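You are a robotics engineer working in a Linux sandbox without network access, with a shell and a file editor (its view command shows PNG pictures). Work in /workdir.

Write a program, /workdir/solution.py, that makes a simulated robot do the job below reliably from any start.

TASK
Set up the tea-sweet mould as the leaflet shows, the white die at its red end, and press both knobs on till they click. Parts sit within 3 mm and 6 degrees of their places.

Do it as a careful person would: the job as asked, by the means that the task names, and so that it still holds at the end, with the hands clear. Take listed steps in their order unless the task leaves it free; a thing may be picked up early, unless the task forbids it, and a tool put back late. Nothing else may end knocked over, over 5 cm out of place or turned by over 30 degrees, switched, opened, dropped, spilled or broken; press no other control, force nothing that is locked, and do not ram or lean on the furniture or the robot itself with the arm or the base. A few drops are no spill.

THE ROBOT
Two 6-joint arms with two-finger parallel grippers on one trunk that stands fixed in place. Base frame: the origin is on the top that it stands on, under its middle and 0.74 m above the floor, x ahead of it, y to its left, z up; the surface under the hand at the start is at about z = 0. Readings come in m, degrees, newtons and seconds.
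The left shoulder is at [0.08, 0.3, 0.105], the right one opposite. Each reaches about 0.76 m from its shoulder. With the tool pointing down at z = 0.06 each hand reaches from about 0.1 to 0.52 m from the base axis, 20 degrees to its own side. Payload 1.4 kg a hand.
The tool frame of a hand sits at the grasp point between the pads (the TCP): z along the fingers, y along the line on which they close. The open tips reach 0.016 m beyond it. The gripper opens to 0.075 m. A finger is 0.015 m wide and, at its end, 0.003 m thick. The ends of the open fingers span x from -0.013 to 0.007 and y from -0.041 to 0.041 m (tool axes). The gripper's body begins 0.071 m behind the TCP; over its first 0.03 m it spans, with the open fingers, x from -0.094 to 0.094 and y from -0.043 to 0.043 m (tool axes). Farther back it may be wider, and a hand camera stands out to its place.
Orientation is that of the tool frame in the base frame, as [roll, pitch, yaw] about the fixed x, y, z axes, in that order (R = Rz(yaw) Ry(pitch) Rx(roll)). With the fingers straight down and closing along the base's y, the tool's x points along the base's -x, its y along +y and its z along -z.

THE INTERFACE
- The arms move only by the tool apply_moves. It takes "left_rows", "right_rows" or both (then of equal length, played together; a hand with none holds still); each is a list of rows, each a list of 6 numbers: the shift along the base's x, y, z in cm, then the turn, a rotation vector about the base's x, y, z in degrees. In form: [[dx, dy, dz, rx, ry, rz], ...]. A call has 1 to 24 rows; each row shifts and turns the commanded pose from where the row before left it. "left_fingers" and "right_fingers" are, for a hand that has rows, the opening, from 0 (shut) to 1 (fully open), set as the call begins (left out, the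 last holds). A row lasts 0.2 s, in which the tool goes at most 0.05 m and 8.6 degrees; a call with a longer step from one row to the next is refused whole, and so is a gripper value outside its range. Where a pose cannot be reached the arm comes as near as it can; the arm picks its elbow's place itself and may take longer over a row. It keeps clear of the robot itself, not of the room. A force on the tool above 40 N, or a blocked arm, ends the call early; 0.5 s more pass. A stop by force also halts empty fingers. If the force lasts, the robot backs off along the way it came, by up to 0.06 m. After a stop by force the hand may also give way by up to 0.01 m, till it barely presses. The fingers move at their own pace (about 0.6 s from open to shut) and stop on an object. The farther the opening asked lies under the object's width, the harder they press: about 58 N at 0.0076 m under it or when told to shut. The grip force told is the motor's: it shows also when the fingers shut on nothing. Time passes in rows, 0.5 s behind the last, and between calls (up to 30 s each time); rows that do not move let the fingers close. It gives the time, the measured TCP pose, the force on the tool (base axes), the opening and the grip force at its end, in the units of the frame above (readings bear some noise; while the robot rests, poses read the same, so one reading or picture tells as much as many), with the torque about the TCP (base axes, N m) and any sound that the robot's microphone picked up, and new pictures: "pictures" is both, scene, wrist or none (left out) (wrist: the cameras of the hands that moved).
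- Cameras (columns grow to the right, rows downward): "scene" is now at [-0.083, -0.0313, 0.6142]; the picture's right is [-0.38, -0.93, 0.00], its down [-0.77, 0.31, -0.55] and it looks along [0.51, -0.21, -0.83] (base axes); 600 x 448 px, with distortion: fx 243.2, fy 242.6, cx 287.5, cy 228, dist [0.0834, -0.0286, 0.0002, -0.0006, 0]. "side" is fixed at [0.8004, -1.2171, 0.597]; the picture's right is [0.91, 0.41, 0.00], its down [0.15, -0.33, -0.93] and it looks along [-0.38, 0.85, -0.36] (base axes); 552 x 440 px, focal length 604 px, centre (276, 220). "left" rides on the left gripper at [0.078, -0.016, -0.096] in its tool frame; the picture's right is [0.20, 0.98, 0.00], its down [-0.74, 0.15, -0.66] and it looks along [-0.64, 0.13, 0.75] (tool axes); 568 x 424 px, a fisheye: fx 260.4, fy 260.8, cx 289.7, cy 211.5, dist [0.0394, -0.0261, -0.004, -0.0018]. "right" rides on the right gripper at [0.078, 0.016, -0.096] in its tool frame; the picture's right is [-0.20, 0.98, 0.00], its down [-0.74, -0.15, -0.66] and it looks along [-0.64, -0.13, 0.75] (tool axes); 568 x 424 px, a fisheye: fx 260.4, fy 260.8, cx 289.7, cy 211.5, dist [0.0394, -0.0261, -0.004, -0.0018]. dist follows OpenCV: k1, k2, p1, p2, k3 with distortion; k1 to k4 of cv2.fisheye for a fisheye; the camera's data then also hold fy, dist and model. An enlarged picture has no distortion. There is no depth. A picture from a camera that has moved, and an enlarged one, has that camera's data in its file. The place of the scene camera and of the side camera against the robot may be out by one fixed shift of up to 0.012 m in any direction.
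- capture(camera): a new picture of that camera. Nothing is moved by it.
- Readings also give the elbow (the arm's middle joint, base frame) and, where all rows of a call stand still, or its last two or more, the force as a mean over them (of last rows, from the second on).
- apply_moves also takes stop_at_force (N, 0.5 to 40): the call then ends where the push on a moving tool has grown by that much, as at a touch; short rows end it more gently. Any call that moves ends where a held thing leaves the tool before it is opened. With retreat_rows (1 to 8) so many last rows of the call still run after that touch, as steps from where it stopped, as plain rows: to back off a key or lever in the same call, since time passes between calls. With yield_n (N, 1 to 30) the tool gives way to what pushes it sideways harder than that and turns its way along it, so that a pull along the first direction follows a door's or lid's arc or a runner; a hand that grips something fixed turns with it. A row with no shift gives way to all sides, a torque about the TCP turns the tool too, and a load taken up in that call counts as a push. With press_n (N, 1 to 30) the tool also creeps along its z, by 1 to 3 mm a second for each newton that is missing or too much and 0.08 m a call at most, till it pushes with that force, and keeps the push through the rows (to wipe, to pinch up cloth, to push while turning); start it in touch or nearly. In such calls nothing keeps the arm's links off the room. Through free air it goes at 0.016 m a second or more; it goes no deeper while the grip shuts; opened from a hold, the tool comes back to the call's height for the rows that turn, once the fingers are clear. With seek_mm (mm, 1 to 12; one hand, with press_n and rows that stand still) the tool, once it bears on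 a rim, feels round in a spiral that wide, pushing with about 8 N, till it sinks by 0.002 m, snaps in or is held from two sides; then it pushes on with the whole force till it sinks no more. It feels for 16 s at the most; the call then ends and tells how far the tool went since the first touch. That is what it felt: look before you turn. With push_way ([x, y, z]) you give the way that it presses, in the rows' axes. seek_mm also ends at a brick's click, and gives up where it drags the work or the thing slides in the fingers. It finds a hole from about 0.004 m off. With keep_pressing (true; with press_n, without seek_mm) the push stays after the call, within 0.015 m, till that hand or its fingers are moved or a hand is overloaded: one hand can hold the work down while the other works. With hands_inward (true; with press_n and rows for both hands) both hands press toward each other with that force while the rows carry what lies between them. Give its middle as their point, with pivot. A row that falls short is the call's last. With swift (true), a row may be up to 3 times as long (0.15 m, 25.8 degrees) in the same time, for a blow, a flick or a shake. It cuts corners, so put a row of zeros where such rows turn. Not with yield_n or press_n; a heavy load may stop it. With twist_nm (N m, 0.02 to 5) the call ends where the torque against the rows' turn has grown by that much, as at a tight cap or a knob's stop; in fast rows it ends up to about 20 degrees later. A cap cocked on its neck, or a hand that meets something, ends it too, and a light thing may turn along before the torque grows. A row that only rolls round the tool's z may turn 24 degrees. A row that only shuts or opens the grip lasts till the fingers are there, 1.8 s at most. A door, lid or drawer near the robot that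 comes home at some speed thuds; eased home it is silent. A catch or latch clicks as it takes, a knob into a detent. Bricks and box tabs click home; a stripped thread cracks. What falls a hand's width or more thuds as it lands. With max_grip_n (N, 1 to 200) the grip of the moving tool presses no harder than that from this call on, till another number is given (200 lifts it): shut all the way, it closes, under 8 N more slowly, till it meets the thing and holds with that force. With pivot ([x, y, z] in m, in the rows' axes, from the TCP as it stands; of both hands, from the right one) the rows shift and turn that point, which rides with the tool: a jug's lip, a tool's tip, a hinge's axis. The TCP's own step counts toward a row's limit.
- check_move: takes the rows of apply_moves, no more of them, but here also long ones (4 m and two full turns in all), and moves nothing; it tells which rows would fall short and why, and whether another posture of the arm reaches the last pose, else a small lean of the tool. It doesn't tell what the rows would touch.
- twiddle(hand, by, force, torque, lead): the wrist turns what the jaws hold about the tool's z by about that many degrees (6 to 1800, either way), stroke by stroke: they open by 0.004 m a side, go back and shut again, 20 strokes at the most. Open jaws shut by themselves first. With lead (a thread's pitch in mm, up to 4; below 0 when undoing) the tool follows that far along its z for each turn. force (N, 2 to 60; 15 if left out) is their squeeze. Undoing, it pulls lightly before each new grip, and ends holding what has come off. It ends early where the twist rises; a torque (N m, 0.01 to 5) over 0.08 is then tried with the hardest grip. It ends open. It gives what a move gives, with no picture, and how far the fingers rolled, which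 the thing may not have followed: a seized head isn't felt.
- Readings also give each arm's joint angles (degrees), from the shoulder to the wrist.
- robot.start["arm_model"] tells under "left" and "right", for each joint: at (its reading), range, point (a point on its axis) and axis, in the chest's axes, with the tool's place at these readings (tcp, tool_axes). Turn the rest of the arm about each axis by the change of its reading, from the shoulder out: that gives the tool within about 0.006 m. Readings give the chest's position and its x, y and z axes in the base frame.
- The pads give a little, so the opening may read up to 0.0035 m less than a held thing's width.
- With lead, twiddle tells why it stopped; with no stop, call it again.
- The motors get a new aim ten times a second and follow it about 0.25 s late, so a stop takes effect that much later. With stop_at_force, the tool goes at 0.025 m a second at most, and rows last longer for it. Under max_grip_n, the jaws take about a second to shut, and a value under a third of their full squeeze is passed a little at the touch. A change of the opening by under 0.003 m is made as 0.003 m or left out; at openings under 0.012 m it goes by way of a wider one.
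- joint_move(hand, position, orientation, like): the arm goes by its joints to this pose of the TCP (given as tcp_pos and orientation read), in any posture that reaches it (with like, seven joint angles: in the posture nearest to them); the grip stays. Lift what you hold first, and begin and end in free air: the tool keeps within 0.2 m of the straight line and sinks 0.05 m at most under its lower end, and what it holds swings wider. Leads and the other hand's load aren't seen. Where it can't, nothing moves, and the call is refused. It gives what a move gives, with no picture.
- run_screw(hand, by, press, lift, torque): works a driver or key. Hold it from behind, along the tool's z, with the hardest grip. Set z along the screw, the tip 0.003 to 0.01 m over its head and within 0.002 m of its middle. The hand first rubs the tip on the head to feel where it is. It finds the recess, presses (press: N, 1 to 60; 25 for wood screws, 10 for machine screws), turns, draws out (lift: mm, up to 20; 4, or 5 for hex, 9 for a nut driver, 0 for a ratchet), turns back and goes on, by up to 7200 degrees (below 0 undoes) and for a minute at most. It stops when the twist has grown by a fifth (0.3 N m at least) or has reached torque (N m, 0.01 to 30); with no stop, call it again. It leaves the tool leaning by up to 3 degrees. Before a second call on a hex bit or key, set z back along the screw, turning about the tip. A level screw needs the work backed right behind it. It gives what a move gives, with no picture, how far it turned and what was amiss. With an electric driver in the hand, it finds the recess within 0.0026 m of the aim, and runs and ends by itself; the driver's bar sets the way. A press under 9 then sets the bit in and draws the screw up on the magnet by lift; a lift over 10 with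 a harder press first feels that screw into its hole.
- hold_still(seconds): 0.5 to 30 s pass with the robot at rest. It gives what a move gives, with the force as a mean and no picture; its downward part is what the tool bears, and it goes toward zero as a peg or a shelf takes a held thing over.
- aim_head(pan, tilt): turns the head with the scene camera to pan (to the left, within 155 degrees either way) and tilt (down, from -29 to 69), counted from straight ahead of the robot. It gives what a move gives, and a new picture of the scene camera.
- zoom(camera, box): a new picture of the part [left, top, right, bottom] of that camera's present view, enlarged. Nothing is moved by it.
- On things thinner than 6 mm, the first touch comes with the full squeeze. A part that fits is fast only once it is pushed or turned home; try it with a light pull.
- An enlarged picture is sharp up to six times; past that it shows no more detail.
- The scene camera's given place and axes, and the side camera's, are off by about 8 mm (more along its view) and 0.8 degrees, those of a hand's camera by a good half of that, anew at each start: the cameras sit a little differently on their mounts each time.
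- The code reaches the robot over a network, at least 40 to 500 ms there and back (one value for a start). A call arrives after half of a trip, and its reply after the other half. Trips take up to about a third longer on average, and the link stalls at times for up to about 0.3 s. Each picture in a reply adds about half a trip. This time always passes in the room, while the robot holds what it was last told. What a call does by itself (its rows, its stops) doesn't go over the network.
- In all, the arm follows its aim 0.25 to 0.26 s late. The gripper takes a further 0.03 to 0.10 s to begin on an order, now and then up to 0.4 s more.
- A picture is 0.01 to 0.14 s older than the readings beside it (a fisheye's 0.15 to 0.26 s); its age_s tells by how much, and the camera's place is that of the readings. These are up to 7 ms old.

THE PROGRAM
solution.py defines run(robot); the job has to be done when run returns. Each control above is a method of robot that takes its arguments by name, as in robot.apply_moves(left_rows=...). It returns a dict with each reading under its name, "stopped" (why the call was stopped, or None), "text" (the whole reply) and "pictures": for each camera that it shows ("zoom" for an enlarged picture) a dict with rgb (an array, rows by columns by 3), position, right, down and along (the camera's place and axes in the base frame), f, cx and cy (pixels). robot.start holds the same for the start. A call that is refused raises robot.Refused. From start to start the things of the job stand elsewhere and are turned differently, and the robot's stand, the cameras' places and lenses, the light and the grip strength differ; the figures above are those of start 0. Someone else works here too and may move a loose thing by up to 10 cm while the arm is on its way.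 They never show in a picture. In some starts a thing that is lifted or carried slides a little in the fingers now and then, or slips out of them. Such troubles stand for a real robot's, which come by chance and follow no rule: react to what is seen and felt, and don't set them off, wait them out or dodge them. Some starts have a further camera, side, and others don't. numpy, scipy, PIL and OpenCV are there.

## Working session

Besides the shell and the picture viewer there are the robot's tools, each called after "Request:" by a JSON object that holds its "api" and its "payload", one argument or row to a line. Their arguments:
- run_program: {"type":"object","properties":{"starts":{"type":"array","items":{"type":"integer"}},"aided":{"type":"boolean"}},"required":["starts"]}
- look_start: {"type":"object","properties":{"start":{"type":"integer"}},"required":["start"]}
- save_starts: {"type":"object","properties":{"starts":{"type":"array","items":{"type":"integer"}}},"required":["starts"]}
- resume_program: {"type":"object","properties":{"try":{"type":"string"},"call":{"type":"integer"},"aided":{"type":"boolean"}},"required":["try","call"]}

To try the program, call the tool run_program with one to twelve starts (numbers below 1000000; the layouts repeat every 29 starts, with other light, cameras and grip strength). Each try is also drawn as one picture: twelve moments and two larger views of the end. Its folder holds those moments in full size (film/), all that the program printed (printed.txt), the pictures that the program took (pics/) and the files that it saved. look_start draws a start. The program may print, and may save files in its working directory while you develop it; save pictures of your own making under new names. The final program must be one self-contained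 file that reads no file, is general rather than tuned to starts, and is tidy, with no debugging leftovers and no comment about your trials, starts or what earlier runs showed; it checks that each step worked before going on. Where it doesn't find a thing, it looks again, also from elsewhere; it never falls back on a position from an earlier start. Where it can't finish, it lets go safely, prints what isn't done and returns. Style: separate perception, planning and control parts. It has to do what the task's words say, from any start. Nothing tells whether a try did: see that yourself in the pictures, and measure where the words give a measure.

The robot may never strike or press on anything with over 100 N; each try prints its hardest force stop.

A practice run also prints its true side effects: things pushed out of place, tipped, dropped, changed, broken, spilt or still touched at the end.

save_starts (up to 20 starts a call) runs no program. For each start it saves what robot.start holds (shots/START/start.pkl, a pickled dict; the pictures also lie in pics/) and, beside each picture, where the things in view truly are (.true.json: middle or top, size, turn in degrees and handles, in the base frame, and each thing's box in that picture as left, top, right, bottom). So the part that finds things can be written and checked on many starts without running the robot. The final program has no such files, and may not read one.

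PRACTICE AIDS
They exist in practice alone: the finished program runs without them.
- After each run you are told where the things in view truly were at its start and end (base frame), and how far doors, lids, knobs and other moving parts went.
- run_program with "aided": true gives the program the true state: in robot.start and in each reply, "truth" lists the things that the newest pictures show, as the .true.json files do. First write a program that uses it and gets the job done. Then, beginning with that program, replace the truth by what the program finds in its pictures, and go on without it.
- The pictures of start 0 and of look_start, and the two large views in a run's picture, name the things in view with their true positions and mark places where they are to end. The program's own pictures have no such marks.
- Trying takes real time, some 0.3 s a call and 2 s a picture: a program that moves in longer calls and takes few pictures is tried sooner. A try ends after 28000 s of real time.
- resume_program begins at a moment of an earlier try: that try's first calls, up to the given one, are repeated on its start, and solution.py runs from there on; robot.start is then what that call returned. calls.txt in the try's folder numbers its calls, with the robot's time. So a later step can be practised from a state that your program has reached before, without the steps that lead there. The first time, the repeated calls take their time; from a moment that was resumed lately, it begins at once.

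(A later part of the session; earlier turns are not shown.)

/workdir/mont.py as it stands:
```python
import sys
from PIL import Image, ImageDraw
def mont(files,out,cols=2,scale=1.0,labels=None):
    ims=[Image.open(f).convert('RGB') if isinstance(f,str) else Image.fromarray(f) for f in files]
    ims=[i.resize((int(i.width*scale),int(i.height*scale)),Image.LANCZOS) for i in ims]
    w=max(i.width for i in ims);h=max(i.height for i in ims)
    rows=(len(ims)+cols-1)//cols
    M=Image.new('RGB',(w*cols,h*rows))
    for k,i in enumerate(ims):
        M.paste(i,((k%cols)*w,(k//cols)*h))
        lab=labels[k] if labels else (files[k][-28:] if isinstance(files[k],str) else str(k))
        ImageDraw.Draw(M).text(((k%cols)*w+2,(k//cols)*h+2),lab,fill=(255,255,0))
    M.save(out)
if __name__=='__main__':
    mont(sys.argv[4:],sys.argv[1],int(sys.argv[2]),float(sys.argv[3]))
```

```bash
        self.planner = Planner(self.world, self.arms)
        self.active = None      # the arm that is out over the table

    # ----- getting about -----

    def travel(self, arm, q):
        if self.active not in (None, arm):
            self.park()
        self.active = arm
        arm.follow(self.planner.route(arm, q))

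    def park(self):
        if self.active:
            self.travel(self.active, self.planner.parking(self.active))
            self.active = None

    # ----- getting to know the table -----

    def prepare(self):
        if self.world.mould is None:
            for arm in self.arms:
                arm.swing(self.planner.parking(arm))
        self.park()
        for pan, tilt in self.HEAD_AIMS:
            self.robot.aim_head(pan=pan, tilt=tilt)
            if self.eyes.find_fixtures():
                break
        else:
            raise Mishap("the mould and its leaflet are not in sight")
        right, left = self.arms
        self.calibrate(right, (0.02, 0.02, 2 * DEG))
        self.park()
        self.eyes.register_scene()
        self.eyes.survey()
        mould = self.world.mould
        self.calibrate(left, (0.006, 0.006, 0.8 * DEG))
        left.model.stand = mould @ inv(self.world.mould) @ left.model.stand
        self.world.move_mould(mould)

    def calibrate(self, arm, mould_spread):
        guess, moulds, fingers = self.world.mould, [], []
        for q in self.planner.viewpoints(arm):
            self.travel(arm, q)
            self.eyes.sight_mould(arm, moulds, fingers)
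            if moulds:
                self.world.move_mould(calibrate(arm.model, moulds, fingers, guess, mould_spread))
            if len(moulds) == 6:
                break
        dbg("calibrated", [], [], len(moulds), len(fingers), np.degrees(arm.model.offsets), untwist(arm.model.mount_error) * S6, self.world.mould[:2, 3] * 1000, yaw_of(self.world.mould) / DEG) #DBG
        if len(moulds) < 3:
            raise Mishap(f"the {arm.hand} hand's camera does not find the mould")

    def find(self, step):
        """A loose part for this step. If none is known, the hands' cameras search the table."""
        def known():
            return [part for part in self.world.loose(step.kind) if part.T is not None]

        if not known():
            for arm, q in self.planner.lookouts(self.eyes.hiding_places()):
                self.travel(arm, q)
                self.eyes.look_around(arm)
                if known():
                    break
            else:
                raise Mishap(f"no {step.kind.name} is to be found")
        return min(known(), key=lambda part: gap(part.T, self.world.mould @ step.seat))

    # ----- taking a part -----

    def look_at(self, arm, part):
        if not self.eyes.look_at(arm, part):
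            raise Mishap(f"the {part.kind.name} is not where it was")

    def approach(self, part, step):
        """Brings an open hand just over the part. Gives the plan for it, and the hand's height over its grip."""
        plan = None
        for _ in range(7):
            last, plan = plan, self.planner.transfer(part, step, self.eyes.bare, plan)
            if plan is None:
                raise Mishap(f"no hand can take the {part.kind.name}")
            arm, seen = plan.arm, part.T
            dbg("plan " + part.kind.name, [], [], arm.hand, round(plan.cost, 2), np.degrees(arm.model.joints(plan.pick)), "tilt", np.degrees(np.arcsin(plan.hold[0, 2])), plan.hold[:3, 3] * 1000, None if plan.spot is None else plan.spot[:3, 3]) #DBG
            if not (last and last.arm is arm and alike(last.pick, plan.pick, 20 * MM, 17 * DEG)):
                self.travel(arm, arm.model.nearest_joints(shifted(plan.pick, UP * self.HOVER)))
                if abs(arm.opening - wide_opening(part.kind)) > 3 * MM:
                    arm.grip(wide_opening(part.kind))
                self.look_at(arm, part)
                continue
            height = apply(seen, part.kind.solid.vertices)[:, 2].max() - apply(plan.pick, Hand.TIP)[:, 2].min() + 8 * MM
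            arm.settle(shifted(plan.pick, UP * height), 2 * MM)
            self.look_at(arm, part)
            if alike(seen, part.T, 6 * MM, 6 * DEG):
                plan.pick = part.T @ inv(seen) @ plan.pick
                return plan, height
            plan = None
        raise Mishap(f"the {part.kind.name} does not stay in one place")

    def pick(self, part, step):
        """Takes the part, and gives the plan that it was taken for."""
        plan, height = self.approach(part, step)
        arm, kind = plan.arm, part.kind
        part.T = None
        for stage in (max(height - 20 * MM, 4 * MM), 0.0):
            if arm.plumb(plan.pick, stage, 2 * MM, 2 if stage else 8, (0.8, 0.7 if stage else 0.3)) > stage + 5.5 * MM:
                raise Mishap(f"the fingers met something on their way to the {kind.name}")
        arm.grip(0)
        dbg("grip", [], [], arm.opening * 1000, arm.reply[arm.hand + "_gripper_force"], (arm.tool[:3, 3] - plan.pick[:3, 3]) * 1000) #DBG
        if not arm.grips(kind):
            arm.grip(wide_opening(kind))
            raise Mishap(f"the fingers missed the {kind.name}")
        hold = plan.hold @ inv(plan.pick) @ arm.tool
        arm.load = Load(part, pose(plan.hold[:3, :3] if kind.round else hold[:3, :3], hold[:3, 3] * (1, 0, 1)))
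        return plan

    # ----- setting a part down -----

    def carry(self, arm, goal, entry, offset):
        """Brings the held part to this offset from `goal`, and gives the turn of it that the hand is set for."""
        kind, hold = arm.load.part.kind, arm.load.hold
        T = self.planner.placing(arm, kind, hold, goal, entry)[1]
        if T is None:
            raise Mishap(f"the hand has no room to set the {kind.name} down")
        self.travel(arm, arm.model.nearest_joints(shifted(T, offset)))
        if not arm.grips(kind):
            raise Mishap(f"the {kind.name} has slipped out")
        return inv(goal) @ T @ inv(hold)

    def let_go(self, arm):
        kind, arm.load = arm.load.part.kind, None
        arm.relax()
        arm.grip(loose_opening(kind))
        arm.plumb(arm.tool, 0.05, 4 * MM, 0, (0.7, 0.7))

    def set_down(self, arm, spot):
        part = arm.load.part
        T = spot @ self.carry(arm, spot, 0.0, UP * 0.025) @ arm.load.hold
        arm.settle(shifted(T, UP * 10 * MM), 3 * MM, 1)
        arm.plumb(T, -4 * MM, shake=(0.7, 0.3))
        part.T = self.eyes.at_rest(part.kind, arm.held)
        dbg("set down", [], [], part.T[:3, 3] * 1000, arm.reply[arm.hand + "_contact_force"]) #DBG
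        self.let_go(arm)

    # ----- putting a part into the mould -----

    def present(self, arm, step):
        """Carries the held part to the mould and measures both. Gives the mould's pose and the part's seat in it."""
        for _ in range(3):
            mould, hold = self.world.mould, arm.load.hold
            offset = UP * (step.entry + 20 * MM)
            if step.kind is BOARD:      # held straight over the mould, the board would hide it
                offset = offset + UP * 10 * MM - mould[:3, 1] * 0.085
            seat = step.seat @ self.carry(arm, mould @ step.seat, step.entry, offset)
            base = self.eyes.inspect(arm, mould, spreads(6, 1.5))
            if not base.good(60, 0.6):
                raise Mishap("the mould is not where it was")
            self.world.move_mould(base.T)
            if alike(hold, arm.load.hold, 5 * MM, 4 * DEG) and alike(mould, base.T, 12 * MM, 4 * DEG):
                return base.T, seat
        raise Mishap(f"the {step.kind.name} does not stay put in the fingers")

    def line_up(self, arm, step, mould, seat):
        """Brings the held part to rest just over its seat. Gives the mould's pose as measured from there."""
        solid = step.kind.solid
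        foot, height = solid.vertices[solid.vertices[:, 2] < -solid.half[2] + MM], step.entry + 4 * MM + 0.025 * solid.half[0]
        tolerance = 0.8 * MM + 0.003 * solid.half[0]
        for _ in range(3):
            arm.settle(shifted(mould @ seat @ arm.load.hold, UP * height), tolerance)
            mould = self.eyes.inspect(arm, mould, spreads(1, 0.25)).T
            miss = np.linalg.norm((apply(inv(mould @ seat) @ arm.held, foot) - foot)[:, :2], axis=1).max()
            dbg("aim", [], [], miss * 1000, untwist(inv(mould @ seat) @ arm.held) * S6) #DBG
            if miss < tolerance:
                break
        return mould

    def push_in(self, arm, step, goal):
        """Lowers the held part into its seat; `goal` is the tool's pose there. Tells whether it got home."""
        caught = step.entry - 3.5 * MM
        height = arm.plumb(goal, step.entry - 8 * MM, 1.0 * MM, 6, (0.7, 0.9))
        dbg("entered", [], [], height * 1000, untwist(inv(goal @ inv(arm.load.hold)) @ arm.held) * S6, arm.reply[arm.hand + "_contact_force"]) #DBG
        if height > caught:
            return False
        height = arm.plumb(goal, -3 * MM, 1.5 * MM, 6, (0.7, 0.7))
        dbg("pushed", [], [], height * 1000, untwist(inv(goal @ inv(arm.load.hold)) @ arm.held) * S6, arm.reply[arm.hand + "_contact_force"]) #DBG
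        if step.kind is KNOB:
            arm.press(25, 20)
            height = arm.tool[2, 3] - goal[2, 3]
            dbg("pressed", [], [], height * 1000, untwist(inv(goal @ inv(arm.load.hold)) @ arm.held) * S6, arm.reply[arm.hand + "_contact_force"]) #DBG
        return height < 3 * MM

    def insert(self, arm, step):
        part = arm.load.part
        mould, seat = self.present(arm, step)
        for _ in range(3):
            mould = self.line_up(arm, step, mould, seat)
            goal = mould @ seat @ arm.load.hold
            if self.push_in(arm, step, goal):
                break
            arm.plumb(goal, step.entry + 12 * MM, 3 * MM, 0)
        else:
            raise Mishap(f"the {step.title} does not go into its place")
        self.let_go(arm)
        found = self.eyes.check(arm, step.kind, seat, mould)
        if found is None or not alike(seat, found, 2.5 * MM, 4 * DEG):
            raise Mishap(f"the {step.title} does not sit in its place")
        part.seat = seat @ flat_pose((inv(seat) @ found)[0, 3] * (step.kind is STICK), 0)
        self.world.move_mould(self.world.mould)

    # ----- the whole job -----

    def do(self, step):
        for _ in range(3):
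            plan = self.pick(self.find(step), step)
            if plan.spot is None:
                return self.insert(plan.arm, step)
            self.set_down(plan.arm, plan.spot)
        raise Mishap(f"no grip brings the {step.title} to its place")

    def clear_hands(self):
        """Sets down what is held, and takes the hand away from the table."""
        arm = self.active
        if arm:
            arm.relax()
            if arm.load and not arm.grips(arm.load.part.kind):
                arm.load = None
            if arm.load:
                self.set_down(arm, self.planner.lay_by(arm, self.eyes.bare))
            self.park()

    def recover(self):
        if self.eyes.ready:
            self.clear_hands()
            self.eyes.survey()

    def persist(self, task):
        """Tries a task until it works, with a fresh look at the table after each mishap."""
        for attempt in range(self.TRIES):
            try:
                if attempt:
                    self.recover()
                task()
                return True
            except Exception as mishap:
                print("Trouble:", mishap)
                dbg_trace(mishap) #DBG
        return False

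    def run(self):
        left = list(self.steps)
        if dbg_resume(self, left) or self.persist(self.prepare): #DBG
        if self.persist(self.prepare): #FINAL
            while left and self.persist(lambda: self.do(left[0])):
                left.pop(0)
                dbg_checkpoint(self, left) #DBG
        self.persist(self.clear_hands)
        print("Not done: " + ", ".join(step.title for step in left) if left else "The mould is set up.")


def run(robot):
    robot = dbg_wrap(robot) #DBG
    Job(robot).run()
E
python - <<'E'
p='/workdir/src/a_geometry.py'; s=open(p).read()
s=s.replace('''def levelled(T):''','''def alike(A, B, distance, angle):
    return gap(A, B) < distance and np.linalg.norm(rotvec(inv(A) @ B)) < angle


def levelled(T):''')
open(p,'w').write(s)
p='/workdir/src/e_eyes.py'; s=open(p).read()
s=s.replace('''        self.table = self.bare = None
''','''        self.table = self.bare = None
        self.ready = False      # whether the head's camera is registered
''')
s=s.replace('''            self.scene_error = self.scene_error @ inv(view.T) @ mould @ inv(fit.T) @ view.T
''','''            self.scene_error = self.scene_error @ inv(view.T) @ mould @ inv(fit.T) @ view.T
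        self.ready = True
''')
s=s.replace('''    def find_fixtures(self):''','''    def hiding_places(self):
        """Places all over the table, those first around which the head's camera sees the least bare table."""
        grid = np.array(list(itertools.product(np.arange(0.1, 0.9, 0.12), np.arange(-0.76, 0.8, 0.12), [0.0])))
        grid = grid[self.on_table(grid)]
        return sorted(grid, key=lambda place: (np.linalg.norm(self.bare - place, axis=1) < 0.08).sum())

    def find_fixtures(self):''')
open(p,'w').write(s)
p='/workdir/src/f_planner.py'; s=open(p).read()
i=s.index('    def stopover('); j=s.index('    # ----- ways -----')
s=s[:i]+'''    def free_spots(self, kind, spots, arms):
        """A few poses of the part on bare table, at a handy distance from these arms."""
        feet = np.array([arm.model.kinematics.foot for arm in arms])
        awkward = ((np.linalg.norm(spots[:, None] - feet, axis=2) - 0.33) ** 2).sum(1)
        obstacles, found = self.obstacles(), []
        for spot in spots[np.argsort(awkward)][::7]:
            if len(found) >= 10:
                break
            if all(np.linalg.norm(spot[:2] - T[:2, 3]) > 0.03 for T in found):
                radial = np.arctan2(*(spot - feet[-1])[1::-1])
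                for yaw in (yaw_of(self.world.mould),) if kind is BOARD else (radial,):
                    T = flat_pose(*spot[:2], kind.depth(np.eye(3)), yaw)
                    if self.clearance(apply(T, kind.skin), obstacles) > (0.015 if kind is BOARD else 0.03):
                        found.append(T)
        return found

    def stopover(self, arm, kind, hold, spots, step):
        """A bare place where this arm can set the part down, and from where it is best brought to its seat."""
        upright = next(holds(kind))[1]
        goal = self.world.mould @ step.seat
        taker = min(self.arms, key=lambda each: min(cost + self.placing(each, kind, other, goal, step.entry)[0]
                                                    for cost, other in holds(kind)))
        options = [(self.placing(arm, kind, hold, T, 0.0)[0] + self.placing(taker, kind, upright, T, 0.0)[0], T)
                   for T in self.free_spots(kind, spots, (arm, taker))]
        return min(options, key=lambda option: option[0], default=(np.inf, None))

    def lay_by(self, arm, spots):
        """A bare place where the arm can set down what it holds."""
        kind, hold = arm.load.part.kind, arm.load.hold
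        return min(self.free_spots(kind, spots, [arm]), key=lambda T: self.placing(arm, kind, hold, T, 0.0)[0] + 3 * gap(T, arm.tool))

'''+s[j:]
open(p,'w').write(s)
E
cat > build.py <<'E'
import sys,glob
final=len(sys.argv)>1 and sys.argv[1]=='final'
src='\n\n'.join(open(f).read().strip('\n')+'\n' for f in sorted(glob.glob('/workdir/src/*.py')))
src=''.join(l.replace(' #FINAL','') for l in src.splitlines(True) if ('#DBG' if final else '#FINAL') not in l)
if not final: src="import sys; sys.path.insert(0,'/workdir/dev')\nfrom dbg import *\n"+src
open('/workdir/solution.py','w').write(src); compile(src,'solution.py','exec'); print(len(src.splitlines()),'lines')
E
python - <<'E'
p='/workdir/dev/dbg.py'; s=open(p).read()
s=s.replace('''    print(f"[{STATE['n']} {STATE['t']:.0f}s] {tag}:",*[round(a,2) if isinstance(a,float) else a for a in args],flush=True)''','''    print(f"[{STATE['n']} {STATE['t']:.0f}s] {tag}:",*[round(a,2) if isinstance(a,float) else a for a in args],flush=True,file=out())''')
s+='''
def out():
    if STATE['out']!='dbg': return sys.stdout
    if 'f' not in STATE: STATE['f']=open('dbg.txt','w')
    return STATE['f']
SKIP=("left_","right_","chest","head","t:","right joints","left joints")
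def dbg_reply(arm,reply):
    extra=[l for l in reply['text'].splitlines() if not l.startswith(SKIP)]
    if extra or reply['stopped']: dbg('reply',[],[],reply['stopped'],extra,[k for k in reply if not k.startswith(SKIP+('text','pictures','stopped')) and k!='t'])
def dbg_trace(e):
    import traceback
    dbg('MISHAP',[],[],repr(e))
    if type(e).__name__!='Mishap': traceback.print_exc(file=out()); print('BUG',repr(e))
def dbg_checkpoint(job,left):
    w,e=job.world,job.eyes
    st=dict(left=len(left),mould=w.mould,leaflet=w.leaflet,parts=[(p.T,p.seat) for p in w.parts],eyes={k:v for k,v in e.__dict__.items() if k not in('robot','world')},active=job.active and job.active.hand,
      arms=[dict(model={k:v for k,v in a.model.__dict__.items() if k!='kinematics'},kin=a.model.kinematics.__dict__,rest={k:v for k,v in a.__dict__.items() if k in('command','adrift','bias')}) for a in job.arms])
    dbg('checkpoint',[],[],len(left))
    if STATE['out']=='dbg': os.makedirs('state',exist_ok=True); pickle.dump(st,open(f"state/{STATE['n']}.pkl",'wb'))
def dbg_resume(job,left):
    if job.robot.start['t']<1: return False
    run,n=open('/workdir/dev/resume.txt').read().split(); st=pickle.load(open(f'/workdir/runs/{run}/state/{n}.pkl','rb')); w=job.world
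    STATE['n']=int(n); del left[:len(left)-st['left']]; w.mould,w.leaflet=st['mould'],st['leaflet']; job.eyes.__dict__.update(st['eyes'])
    for p,(T,seat) in zip(w.parts,st['parts']): p.T,p.seat=T,seat
    for a,d in zip(job.arms,st['arms']):
        a.model.__dict__.update(d['model']); a.model.kinematics.__dict__.update(d['kin']); a.__dict__.update(d['rest'])
        if a.hand==st['active']: job.active=a
    return True
def dbg_start(robot):
    """A resumed program's start lacks the arm model: fill it in from the earlier try."""
    if robot.start.get('t',1)<1: return
    run,n=open('/workdir/dev/resume.txt').read().split(); L=read_log(run); first=L[0][2]
    base=int(open(f'/workdir/runs/{run}/base.txt').read()) if os.path.exists(f'/workdir/runs/{run}/base.txt') else 0
    last=[r for _,_,r in L[:int(n)-base+1] if 'right_tcp_pos' in r][-1]
    robot.start={**first,**last,'pictures':first['pictures'],'arm_model':first['arm_model']}; open('base.txt','w').write(n)
'''
s=s.replace("s.start=robot.start; s.f=open('log.pkl','wb'); s._put('start',{},robot.start)","s.start=robot.start; dbg_start(s); s.f=open('log.pkl','wb'); s._put('start',{},s.start)")
open(p,'w').write(s)
p='/workdir/dev/env.py'; s=open(p).read()
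s=s.replace("from dbg import dbg,dbg_wrap,STATE,Replay,End,read_log,with_rgb","from dbg import *")
s=s.replace("exec(compile(open(_f).read(),_f,'exec'))","exec(compile(''.join(l if '#FINAL' not in l else '\\n' for l in open(_f)),_f,'exec'))")
open(p,'w').write(s)
E
python build.py; python dev/u5.py 0 3 8 16 22
```

```text
1805 lines
0 10 10 r0(3) r20(5)>r0(2) l10(2) l10(2) l20(2) r20(2) l30(3) r30(4) r10(1) r10(2) r10(2) 5s
3 10 10 r38(7) r30(4) r10(2) r10(2) r20(2) r10(2) r30(3) r10(2) r10(2) r10(2) r30(3) 6s
8 10 10 r0(3) r20(4)>r0(2) l20(2) r20(2) l45(8) r10(2) r30(3) r20(3) r0(1) r0(3) r10(2) 6s
16 10 10 r0(2) r0(3) r10(2) r10(2) l30(3) r10(2) r20(3) r10(2) r0(2) r10(2) r10(2) 6s
22 10 10 r10(3) r0(2) l10(2) l10(2) l20(2) l-35(6) l30(3) r30(4) r10(1) r20(2) r10(2) 6s
```

Request:
{"api": "run_program", "payload": {
  "starts": [0,41,32]
}}

```text
start 0: the program ran to its end; ended at 214 s after 162 calls; force stops 0; side effects: none; picture: runs/012_start0/film.png
truly, at the start (base frame, m): sweet mould base middle [0.27, -0.15, 0.038], turned -94.0 degrees; rest stick middle [0.519, -0.445, 0.011], turned -50.0 degrees; rest stick middle [0.339, -0.449, 0.018], turned 2.0 degrees; white flower die middle [0.337, 0.134, 0.027], turned -91.0 degrees; yellow flower die middle [0.276, 0.199, 0.027], turned -91.0 degrees; green flower die middle [0.467, 0.05, 0.02], turned -44.0 degrees; pink flower die middle [0.275, 0.135, 0.027], turned -91.0 degrees; blue flower die middle [0.4, 0.197, 0.027], turned -91.0 degrees; black flower die middle [0.338, 0.198, 0.027], turned -91.0 degrees; six-hole board middle [0.37, -0.143, 0.01], turned -90.0 degrees; wooden knob middle [0.273, -0.42, 0.02], turned -88.0 degrees; wooden knob middle [0.275,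 -0.484, 0.02], turned -88.0 degrees; fittings tray middle [0.329, -0.449, 0.006], turned -88.0 degrees; die tray middle [0.337, 0.166, 0.006], turned -91.0 degrees
truly, at the end (base frame, m): sweet mould base middle [0.27, -0.15, 0.038], turned -94.0 degrees; rest stick middle [0.262, -0.285, 0.033], turned 86.0 degrees; rest stick middle [0.28, -0.015, 0.033], turned 86.0 degrees; white flower die middle [0.337, 0.134, 0.027], turned -91.0 degrees; yellow flower die middle [0.276, 0.199, 0.027], turned -91.0 degrees; green flower die middle [0.467, 0.05, 0.02], turned -44.0 degrees; pink flower die middle [0.275, 0.135, 0.027], turned -91.0 degrees; blue flower die middle [0.4, 0.197, 0.027], turned -91.0 degrees; black flower die middle [0.338, 0.198, 0.027], turned -91.0 degrees; six-hole board middle [0.37, -0.143, 0.01], turned -90.0 degrees; wooden knob middle [0.273, -0.42, 0.02], turned -88.0 degrees; wooden knob middle [0.275, -0.484, 0.02], turned -88.0 degrees; fittings tray middle [0.329, -0.449, 0.006], turned -88.0 degrees; die tray middle [0.337, 0.166, 0.006], turned -91.0 degrees
Trouble: the rest stick at the plain end does not sit in its place
Trouble: no hand can take the stick
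Trouble: no hand can take the stick
Trouble: no hand can take the stick
Trouble: no hand can take the stick
Trouble: no hand can take the stick
Trouble: no hand can take the stick
Trouble: no hand can take the stick
Not done: rest stick at the plain end, white die, yellow die, green die, pink die, blue die, black die, six-hole board, knob at the red end, knob at the plain end

start 41: the program ran to its end; ended at 718 s after 367 calls; force stops 0; side effects: none; picture: runs/012_start41/film.png
truly, at the start (base frame, m): sweet mould base middle [0.285, -0.133, 0.038], turned -88.0 degrees; rest stick middle [0.402, -0.43, 0.018], turned 3.0 degrees; rest stick middle [0.347, -0.433, 0.018], turned 3.0 degrees; white flower die middle [0.34, 0.128, 0.027], turned -90.0 degrees; yellow flower die middle [0.278, 0.192, 0.027], turned -90.0 degrees; green flower die middle [0.438, 0.071, 0.02], turned -55.0 degrees; pink flower die middle [0.278, 0.128, 0.027], turned -90.0 degrees; blue flower die middle [0.519, 0.162, 0.02], turned 56.0 degrees; black flower die middle [0.34, 0.192, 0.027], turned -90.0 degrees; six-hole board middle [0.38, -0.144, 0.01], turned -92.0 degrees; wooden knob middle [0.253, -0.378, 0.02], turned 91.0 degrees; wooden knob middle [0.284, -0.468, 0.02], turned -87.0 degrees; die tray middle [0.34, 0.16, 0.006], turned -90.0 degrees; fittings tray middle [0.337, -0.433, 0.006], turned -87.0 degrees; tea-sweet mould leaflet middle [0.599, -0.116, 0.133], turned -92.0 degrees
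truly, at the end (base frame, m): sweet mould base middle [0.285, -0.133, 0.038], turned -88.0 degrees; rest stick middle [0.29, -0.268, 0.033], turned 92.0 degrees; rest stick middle [0.278, 0.002, 0.033], turned 92.0 degrees; white flower die middle [0.155, 0.006, 0.02], turned -139.0 degrees; yellow flower die middle [0.278, 0.192, 0.027], turned -90.0 degrees; green flower die middle [0.438, 0.071, 0.02], turned -55.0 degrees; pink flower die middle [0.278, 0.128, 0.027], turned -90.0 degrees; blue flower die middle [0.519, 0.162, 0.02], turned 56.0 degrees; black flower die middle [0.34, 0.192, 0.027], turned -90.0 degrees; six-hole board middle [0.38, -0.144, 0.01], turned -92.0 degrees; wooden knob middle [0.253, -0.378, 0.02], turned 91.0 degrees; wooden knob middle [0.284, -0.468, 0.02], turned -87.0 degrees; fittings tray middle [0.337, -0.433, 0.006], turned -87.0 degrees
Trouble: index 2 is out of bounds for axis 0 with size 2
BUG IndexError('index 2 is out of bounds for axis 0 with size 2')
Trouble: index 2 is out of bounds for axis 0 with size 2
BUG IndexError('index 2 is out of bounds for axis 0 with size 2')
Trouble: index 2 is out of bounds for axis 0 with size 2
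BUG IndexError('index 2 is out of bounds for axis 0 with size 2')
Trouble: index 2 is out of bounds for axis 0 with size 2
BUG IndexError('index 2 is out of bounds for axis 0 with size 2')
Trouble: index 2 is out of bounds for axis 0 with size 2
BUG IndexError('index 2 is out of bounds for axis 0 with size 2')
Trouble: index 2 is out of bounds for axis 0 with size 2
BUG IndexError('index 2 is out of bounds for axis 0 with size 2')
Trouble: index 2 is out of bounds for axis 0 with size 2
BUG IndexError('index 2 is out of bounds for axis 0 with size 2')
Trouble: index 2 is out of bounds for axis 0 with size 2
BUG IndexError('index 2 is out of bounds for axis 0 with size 2')
Not done: white die, yellow die, green die, pink die, blue die, black die, six-hole board, knob at the red end, knob at the plain end

start 32: the program ran to its end; ended at 121 s after 102 calls; force stops 0; side effects: none; picture: runs/012_start32/film.png
truly, at the start (base frame, m): sweet mould base middle [0.358, -0.185, 0.038], turned -44.0 degrees; rest stick middle [0.628, -0.193, 0.011], turned -136.0 degrees; rest stick middle [0.618, -0.349, 0.018], turned 42.0 degrees; white flower die middle [0.221, 0.048, 0.027], turned -45.0 degrees; yellow flower die middle [0.132, 0.049, 0.027], turned -45.0 degrees; green flower die middle [0.372, 0.056, 0.02], turned -142.0 degrees; pink flower die middle [0.177, 0.004, 0.027], turned -45.0 degrees; blue flower die middle [0.339, 0.141, 0.02], turned 132.0 degrees; black flower die middle [0.175, 0.093, 0.027], turned -45.0 degrees; six-hole board middle [0.444, -0.12, 0.01], turned -50.0 degrees; wooden knob middle [0.358, -0.487, 0.013], turned -152.0 degrees; wooden knob middle [0.591, -0.416, 0.02], turned -48.0 degrees; fittings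 tray middle [0.611, -0.356, 0.006], turned -48.0 degrees; tea-sweet mould leaflet middle [0.597, 0.05, 0.133], turned -43.0 degrees; die tray middle [0.198, 0.071, 0.006], turned -45.0 degrees
truly, at the end (base frame, m): sweet mould base middle [0.358, -0.185, 0.038], turned -44.0 degrees; rest stick middle [0.628, -0.193, 0.011], turned -136.0 degrees; rest stick middle [0.618, -0.349, 0.018], turned 42.0 degrees; white flower die middle [0.221, 0.048, 0.027], turned -45.0 degrees; yellow flower die middle [0.132, 0.049, 0.027], turned -45.0 degrees; green flower die middle [0.372, 0.056, 0.02], turned -142.0 degrees; pink flower die middle [0.177, 0.004, 0.027], turned -45.0 degrees; blue flower die middle [0.339, 0.141, 0.02], turned 132.0 degrees; black flower die middle [0.175, 0.093, 0.027], turned -45.0 degrees; six-hole board middle [0.444, -0.12, 0.01], turned -50.0 degrees; wooden knob middle [0.358, -0.487, 0.013], turned -152.0 degrees; wooden knob middle [0.591, -0.416, 0.02], turned -48.0 degrees
Trouble: no hand can take the stick
Trouble: no hand can take the stick
Trouble: no hand can take the stick
Trouble: no hand can take the stick
Trouble: no hand can take the stick
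Trouble: no hand can take the stick
Trouble: no hand can take the stick
Trouble: no hand can take the stick
Not done: rest stick at the red end, rest stick at the plain end, white die, yellow die, green die, pink die, blue die, black die, six-hole board, knob at the red end, knob at the plain end
```

```bash
cd /workdir; for s in 0 41 32; do echo "== $s"; grep -v -E "calibration|finds|settle" runs/012_start$s/dbg.txt | cut -c1-200 | head -${N:-42}; done
```

```text
== 0
[4 4s] fixtures: 389 402 [1.3675035, 14.659269]
[18 35s] calibrated: 6 6 [ 0.3  -0.21  0.11  2.19  0.69 -1.09] [-0.95  1.77  7.37  0.03 -0.09 -0.55] [ 262.75 -151.13] -93.62
[21 40s] register: 395 402 [ 8.69  6.75 14.56 -0.39  0.91 -0.01]
[23 40s] mould again: 577 580 [ 0.07 -0.09  0.07 -0.07 -0.04 -0.03]
[29 40s] survey:
[42 69s] calibrated: 6 6 [ 0.54  0.97 -1.48 -1.54 -0.16 -1.24] [ 1.36 -1.05  0.31  0.2  -0.19 -0.04] [ 279.7  -154.43] -94.78
[42 69s] plan stick: right 2.57 [-38.1   20.24 102.21  55.46  89.31  50.52] tilt 0.0 [19.   0.  14.5] None
[48 80s] look stick: 0.92 [ 330.05 -450.04   17.52] [-3.07  1.2  -0.35] 1.0
[48 80s] plan stick: right 1.97 [-38.26  19.6  103.16  55.14  89.31  50.42] tilt 0.0 [19.   0.  14.5] None
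[53 92s] look stick: 0.9 [ 329.4  -450.77   18.45] [-0.65 -0.73  0.92] 1.0
[56 100s] grip: 14.8 58.3 [-0.44  0.54  0.75]
[60 106s] inspect stick: (113, 119) [ 0.64  0.16  0.51  0.21 -1.17  0.1 ] (588, 646) [-0.13 -0.03  1.39 -0.2   0.11  0.11]
[63 112s] inspect stick: (116, 119) [-0.01  0.05  0.02  0.13  0.14 -0.03] (559, 618) [ 0.22  0.07  0.42 -0.13 -0.   -0.11]
[63 112s] aim: 0.42 [ 0.04 -0.25 11.16 -0.12 -0.13 -0.13]
[64 117s] entered: -0.63 [ 0.34 -0.8  -0.67  0.19 -0.12  0.06] [-2.5, -3.7, -0.5]
[65 120s] pushed: -0.59 [ 0.36 -0.16 -0.59  0.59 -0.02  0.04] [1.4, 2.1, 2.4]
[70 126s] check stick: (110, 114) (682, 741) [ 0.63 -0.16 -0.37 -0.34 -0.12 -0.08] [0.91]
[70 126s] checkpoint: 10
[70 126s] plan stick: right 4.6 [-30.51  37.21  82.01  53.49  75.22 111.61] tilt -15.0 [21.59  0.   15.38] None
[75 135s] look stick: 0.9 [ 508.97 -446.81   10.87] [-3.87  0.13  0.07] 1.0
[75 135s] plan stick: right 3.99 [-30.75  36.46  83.23  53.08  75.2  111.36] tilt -15.0 [21.59  0.   15.38] None
[80 146s] look stick: 0.94 [ 509.48 -445.97   11.28] [0.51 0.84 0.42] 1.0
[83 155s] grip: 14.8 58.0 [ 1.11 -0.41  2.16]
[87 162s] inspect stick: (103, 116) [ 0.93  0.15  1.48  0.84 -0.72  0.11] (394, 460) [ 0.   -4.66  0.44 -0.45 -0.14  0.23]
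[91 172s] inspect stick: (105, 115) [ 0.17  0.2  -0.23  0.73 -0.3   0.13] (391, 450) [ 0.46  0.57  0.83 -0.07  0.05 -0.18]
[91 172s] aim: 0.7 [ 0.21 -0.13 10.06 -0.78 -0.47  0.31]
[92 177s] entered: -0.93 [ 0.66 -0.13 -0.99 -0.29 -0.17 -0.03] [-0.5, -0.3, 0.9]
[93 180s] pushed: -0.94 [ 0.38 -0.51 -1.    0.01 -0.17  0.19] [1.2, 0.1, 1.9]
[98 186s] misplaced?: (128, 175) (138, 152) [ 1.94 -0.11  8.39 -1.73 -6.91  0.76]
[98 186s] check stick: (138, 152) (471, 561) [ 1.94 -0.11  8.39 -1.73 -6.91  0.76] [0.85]
[98 186s] MISHAP: Mishap('the rest stick at the plain end does not sit in its place')
[102 191s] mould again: 605 630 [ 0.19  4.28  0.11 -0.13 -0.09 -0.19]
[108 191s] survey:
[108 191s] plan stick: right 3.02 [ -0.08   7.59 118.17  52.15  89.31   4.78] tilt 0.0 [27.   0.  14.5] None
[112 199s] look stick: 0.9 [ 255.3  -286.9    29.16] [-21.74   7.71  11.21] 1.0
[112 199s] MISHAP: Mishap('no hand can take the stick')
[116 204s] mould again: 604 629 [ 0.18  4.27  0.12 -0.12 -0.08 -0.18]
[122 204s] survey:
[122 204s] MISHAP: Mishap('no hand can take the stick')
[124 204s] mould again: 601 630 [ 0.19  4.27  0.11 -0.13 -0.09 -0.19]
[130 204s] survey:
[130 204s] MISHAP: Mishap('no hand can take the stick')
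== 41
[4 4s] fixtures: 395 402 [1.1990995, 14.358115]
[16 32s] calibrated: 6 6 [ 0.16 -0.06  0.38  2.35  1.11 -2.38] [-4.01 -2.46 -2.77  0.71 -0.07  0.03] [ 275.74 -136.78] -87.46
[19 37s] register: 396 402 [ 5.17  9.03  7.69  0.    1.04 -0.42]
[21 37s] mould again: 576 578 [-0.05 -0.09  0.04 -0.12  0.01  0.01]
[27 37s] survey:
[40 67s] calibrated: 6 6 [ 0.45  0.8  -1.   -0.4  -0.09  1.98] [-2.71  5.79 -1.09 -0.55  0.01  0.25] [ 287.64 -139.55] -88.33
[40 67s] plan stick: right 2.66 [-35.36  19.43 102.86  55.04  88.89  53.91] tilt 0.0 [19.   0.  14.5] None
[46 79s] look stick: 0.9 [ 335.53 -438.96   17.1 ] [-3.69 -2.08 -0.79] 1.0
[46 79s] plan stick: right 2.07 [-36.01  19.1  103.5   54.73  88.89  53.37] tilt 0.0 [19.   0.  14.5] None
[50 86s] look stick: 0.91 [ 335.27 -439.98   17.28] [-0.26 -1.02  0.18] 1.0
[53 94s] grip: 15.0 58.9 [ 0.91 -0.79  0.81]
[57 101s] inspect stick: (109, 118) [ 1.33  0.12  0.08  0.36 -1.64 -0.16] (620, 654) [-0.77 -0.15  1.33 -0.29  0.09  0.14]
[61 110s] inspect stick: (111, 118) [-0.    0.09 -0.24  0.07  0.2   0.13] (579, 612) [ 0.36 -0.98  0.47 -0.1  -0.04  0.  ]
[61 110s] aim: 0.51 [-0.1  -0.21  9.16 -0.41  0.18 -0.19]
[62 116s] entered: -0.9 [-0.35 -0.61 -0.92  0.09 -0.03  0.09] [-1.0, -0.6, 0.6]
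[63 118s] pushed: -0.84 [-0.27  0.71 -0.86  0.29 -0.04  0.19] [1.8, 1.0, 1.4]
[68 125s] check stick: (124, 130) (722, 754) [-0.34  0.16 -0.43 -0.26 -0.15  0.14] [0.91]
[68 125s] checkpoint: 10
[68 125s] plan stick: right 2.37 [-31.03  28.46  90.19  58.68  88.89  58.29] tilt 0.0 [19.   0.  14.5] None
[72 132s] look stick: 0.91 [ 390.16 -437.59   17.5 ] [-0.04 -0.74  1.15] 1.0
[72 132s] plan stick: right 1.81 [-31.15  28.42  89.99  58.92  88.89  58.44] tilt 0.0 [19.   0.  14.5] None
[77 144s] look stick: 0.92 [ 390.16 -436.84   17.66] [0.   0.75 0.16] 1.0
[80 152s] grip: 15.0 59.1 [ 1.41 -0.68  2.17]
[83 157s] inspect stick: (113, 120) [ 1.32  0.03  1.61  0.39 -2.99 -0.38] (450, 482) [ 1.26 -1.   -1.21 -0.44 -0.24  0.3 ]
[88 168s] inspect stick: (111, 117) [-0.12  0.16 -0.88 -0.31  1.05  0.31] (397, 439) [-0.13 -1.13  0.31 -0.18 -0.05  0.04]
[88 168s] aim: 1.25 [ 1.12 -0.28 11.82  0.25  0.94 -0.49]
[92 177s] inspect stick: (111, 119) [-0.02  0.01  0.06  0.    0.15  0.05] (392, 424) [-0.46  0.62 -0.2  -0.05  0.03 -0.08]
[92 177s] aim: 0.49 [-0.41  0.21 11.33 -0.03  0.05  0.05]
[93 183s] entered: -0.41 [-0.77 -0.02 -0.51 -0.15 -0.25 -0.05] [-3.4, -1.0, -1.1]
[94 186s] pushed: -0.48 [ 0.05 -0.39 -0.5  -0.03 -0.05 -0.05] [1.2, -0.4, 1.1]
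[99 192s] check stick: (125, 129) (489, 552) [-0.47  0.31 -0.26 -0.93 -0.05 -0.27] [0.91]
[99 192s] checkpoint: 9
[99 192s] plan white die: left 2.03 [ 32.1   16.1  105.01  49.85  87.39 -17.49] tilt 10.0 [-1.74  0.   13.12] None
[104 204s] look white die: 0.78 [330.21 125.04  25.62] [-0.45  0.54 -0.17] 1.0
[104 204s] plan white die: left 1.45 [ 32.    15.98 105.22  49.7   87.65 -15.97] tilt 10.0 [-1.74  0.   13.12] None
[109 216s] look white die: 0.8 [330.95 124.91  25.35] [ 0.74 -0.13 -0.27] 1.0
[112 225s] grip: 26.7 59.6 [ 0.3  -0.07  1.99]
[115 229s] inspect white die: (174, 181) [-0.59  0.41  1.05  0.18  0.92 -0.06] (363, 437) [-0.25  0.47  0.12 -0.23  0.09 -0.3 ]
[115 229s] MISHAP: IndexError('index 2 is out of bounds for axis 0 with size 2')
Traceback (most recent call last):
  File "solution.py", line 1786, in persist
    task()
== 32
[4 5s] fixtures: 397 412 [1.4565158, 18.198809]
[17 39s] calibrated: 6 6 [ 0.11 -0.53 -0.06 -4.   -0.13  5.17] [ 0.14 -1.67  3.74  0.25  0.19  0.05] [ 376.6  -183.03] -43.78
[20 45s] register: 407 412 [ -2.   -11.07  14.42  -0.13  -0.12   0.02]
[22 45s] mould again: 576 585 [ 0.11 -0.   -0.03  0.07 -0.04 -0.  ]
[28 45s] survey:
[43 90s] calibrated: 6 6 [ 0.46 -0.13 -0.79 -3.26  1.28  0.98] [-0.32 -3.43 -6.99  0.17 -0.47 -0.16] [ 377.22 -186.95] -43.27
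[43 90s] MISHAP: Mishap('no hand can take the stick')
[48 99s] mould again: 577 585 [ 0.09  0.03 -0.02  0.06 -0.04 -0.  ]
[54 99s] survey:
[54 99s] MISHAP: Mishap('no hand can take the stick')
[56 99s] mould again: 575 585 [ 0.12 -0.   -0.03  0.07 -0.05 -0.  ]
[62 99s] survey:
[62 99s] MISHAP: Mishap('no hand can take the stick')
[64 99s] mould again: 578 585 [ 0.12 -0.   -0.04  0.06 -0.05 -0.  ]
[70 99s] survey:
[70 99s] MISHAP: Mishap('no hand can take the stick')
[72 99s] mould again: 577 585 [ 0.12  0.   -0.03  0.07 -0.05 -0.  ]
[78 99s] survey:
[78 99s] MISHAP: Mishap('no hand can take the stick')
[80 99s] mould again: 576 585 [ 0.13  0.   -0.05  0.06 -0.05 -0.01]
[86 99s] survey:
[86 99s] MISHAP: Mishap('no hand can take the stick')
[88 99s] mould again: 577 585 [ 0.11  0.01 -0.04  0.08 -0.04 -0.  ]
[94 99s] survey:
[94 99s] MISHAP: Mishap('no hand can take the stick')
[96 99s] mould again: 578 585 [ 0.1  -0.   -0.02  0.06 -0.04 -0.01]
[102 99s] survey:
[102 99s] MISHAP: Mishap('no hand can take the stick')
```

```bash
cd /workdir; for s in 0 41 32; do d=runs/012_start$s; echo $s $(stat -c %y $d/solution.py | cut -c12-19) $(stat -c %y $d/dbg/004* | cut -c12-19) $(stat -c %y $d/dbg.txt | cut -c12-19) $(stat -c %y $d/film.png | cut -c12-19) pics $(ls $d/pics/*.png | wc -l); done; stat -c '%y %n' runs/012_start0/dbg/* | cut -c12-19,36- | sed 's/runs.*dbg.//' | tr '\n' ';'; grep finds runs/012_start32/dbg.txt | head -9 | cut -c1-200; python mont.py v/a.png 1 0.95 runs/012_start0/dbg/098_check_stick.jpg runs/012_start0/dbg/112_look_stick.jpg
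```

```text
0 18:56:57 18:57:06 19:03:19 00:00:00 pics 106
41 18:56:55 18:57:05 19:15:05 00:00:00 pics 162
32 18:56:52 18:57:01 19:00:27 00:00:00 pics 84
18:57:06 004_fixtures.jpg;18:57:13 006_calibration.jpg;18:57:18 008_calibration.jpg;18:57:24 010_calibration.jpg;18:57:31 013_calibration.jpg;18:57:41 016_calibration.jpg;18:57:48 018_calibration.jpg;18:57:56 021_register.jpg;18:57:59 023_mould_again.jpg;18:58:10 029_survey.jpg;18:58:25 032_calibration.jpg;18:58:31 034_calibration.jpg;18:58:36 036_calibration.jpg;18:58:42 038_calibration.jpg;18:58:48 040_calibration.jpg;18:58:54 042_calibration.jpg;18:59:08 048_look_stick.jpg;18:59:22 053_look_stick.jpg;18:59:46 060_inspect_stick.jpg;18:59:58 063_inspect_stick.jpg;19:00:25 070_check_stick.jpg;19:00:37 075_look_stick.jpg;19:00:55 080_look_stick.jpg;19:01:19 087_inspect_stick.jpg;19:01:35 091_inspect_stick.jpg;19:02:00 098_check_stick.jpg;19:02:07 102_mould_again.jpg;19:02:13 108_survey.jpg;19:02:22 112_look_stick.jpg;19:02:31 116_mould_again.jpg;19:02:38 122_survey.jpg;19:02:41 124_mould_again.jpg;19:02:46 130_survey.jpg;19:02:48 132_mould_again.jpg;19:02:54 138_survey.jpg;19:02:57 140_mould_again.jpg;19:03:03 146_survey.jpg;19:03:05 148_mould_again.jpg;19:03:11 154_survey.jpg;19:03:14 156_mould_again.jpg;19:03:19 162_survey.jpg;[28 45s] finds board: [(0.87, 463.0, -118.0, 10.0, 1)]
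[28 45s] finds stick: [(0.85, 648.0, -191.0, 11.0, 1), (0.76, 637.0, -347.0, 18.0, 1), (0.35, 218.0, -65.0, 11.0, 1)]
[28 45s] finds knob: [(0.93, 610.0, -414.0, 20.0, 1), (0.88, 376.0, -484.0, 13.0, 1), (0.82, 883.0, -602.0, 20.0, 0)]
[28 45s] finds white die: [(0.72, 239.0, 50.0, 26.0, 1), (0.35, 541.0, 309.0, 21.0, 0), (0.35, 150.0, -380.0, 26.0, 1)]
[28 45s] finds yellow die: [(0.91, 149.0, 51.0, 26.0, 1), (0.44, 516.0, -314.0, 26.0, 1), (0.43, 495.0, -304.0, 47.0, 1)]
[28 45s] finds green die: [(0.85, 391.0, 59.0, 19.0, 1)]
[28 45s] finds pink die: [(0.82, 194.0, 6.0, 26.0, 1)]
[28 45s] finds blue die: [(0.89, 358.0, 144.0, 19.0, 1), (0.41, 28.0, 2.0, 26.0, 1), (0.41, 43.0, -21.0, 19.0, 1)]
[28 45s] finds black die: [(0.8, 194.0, 96.0, 26.0, 1), (0.48, 41.0, -23.0, 14.0, 0), (0.44, 51.0, 19.0, 14.0, 0)]
```

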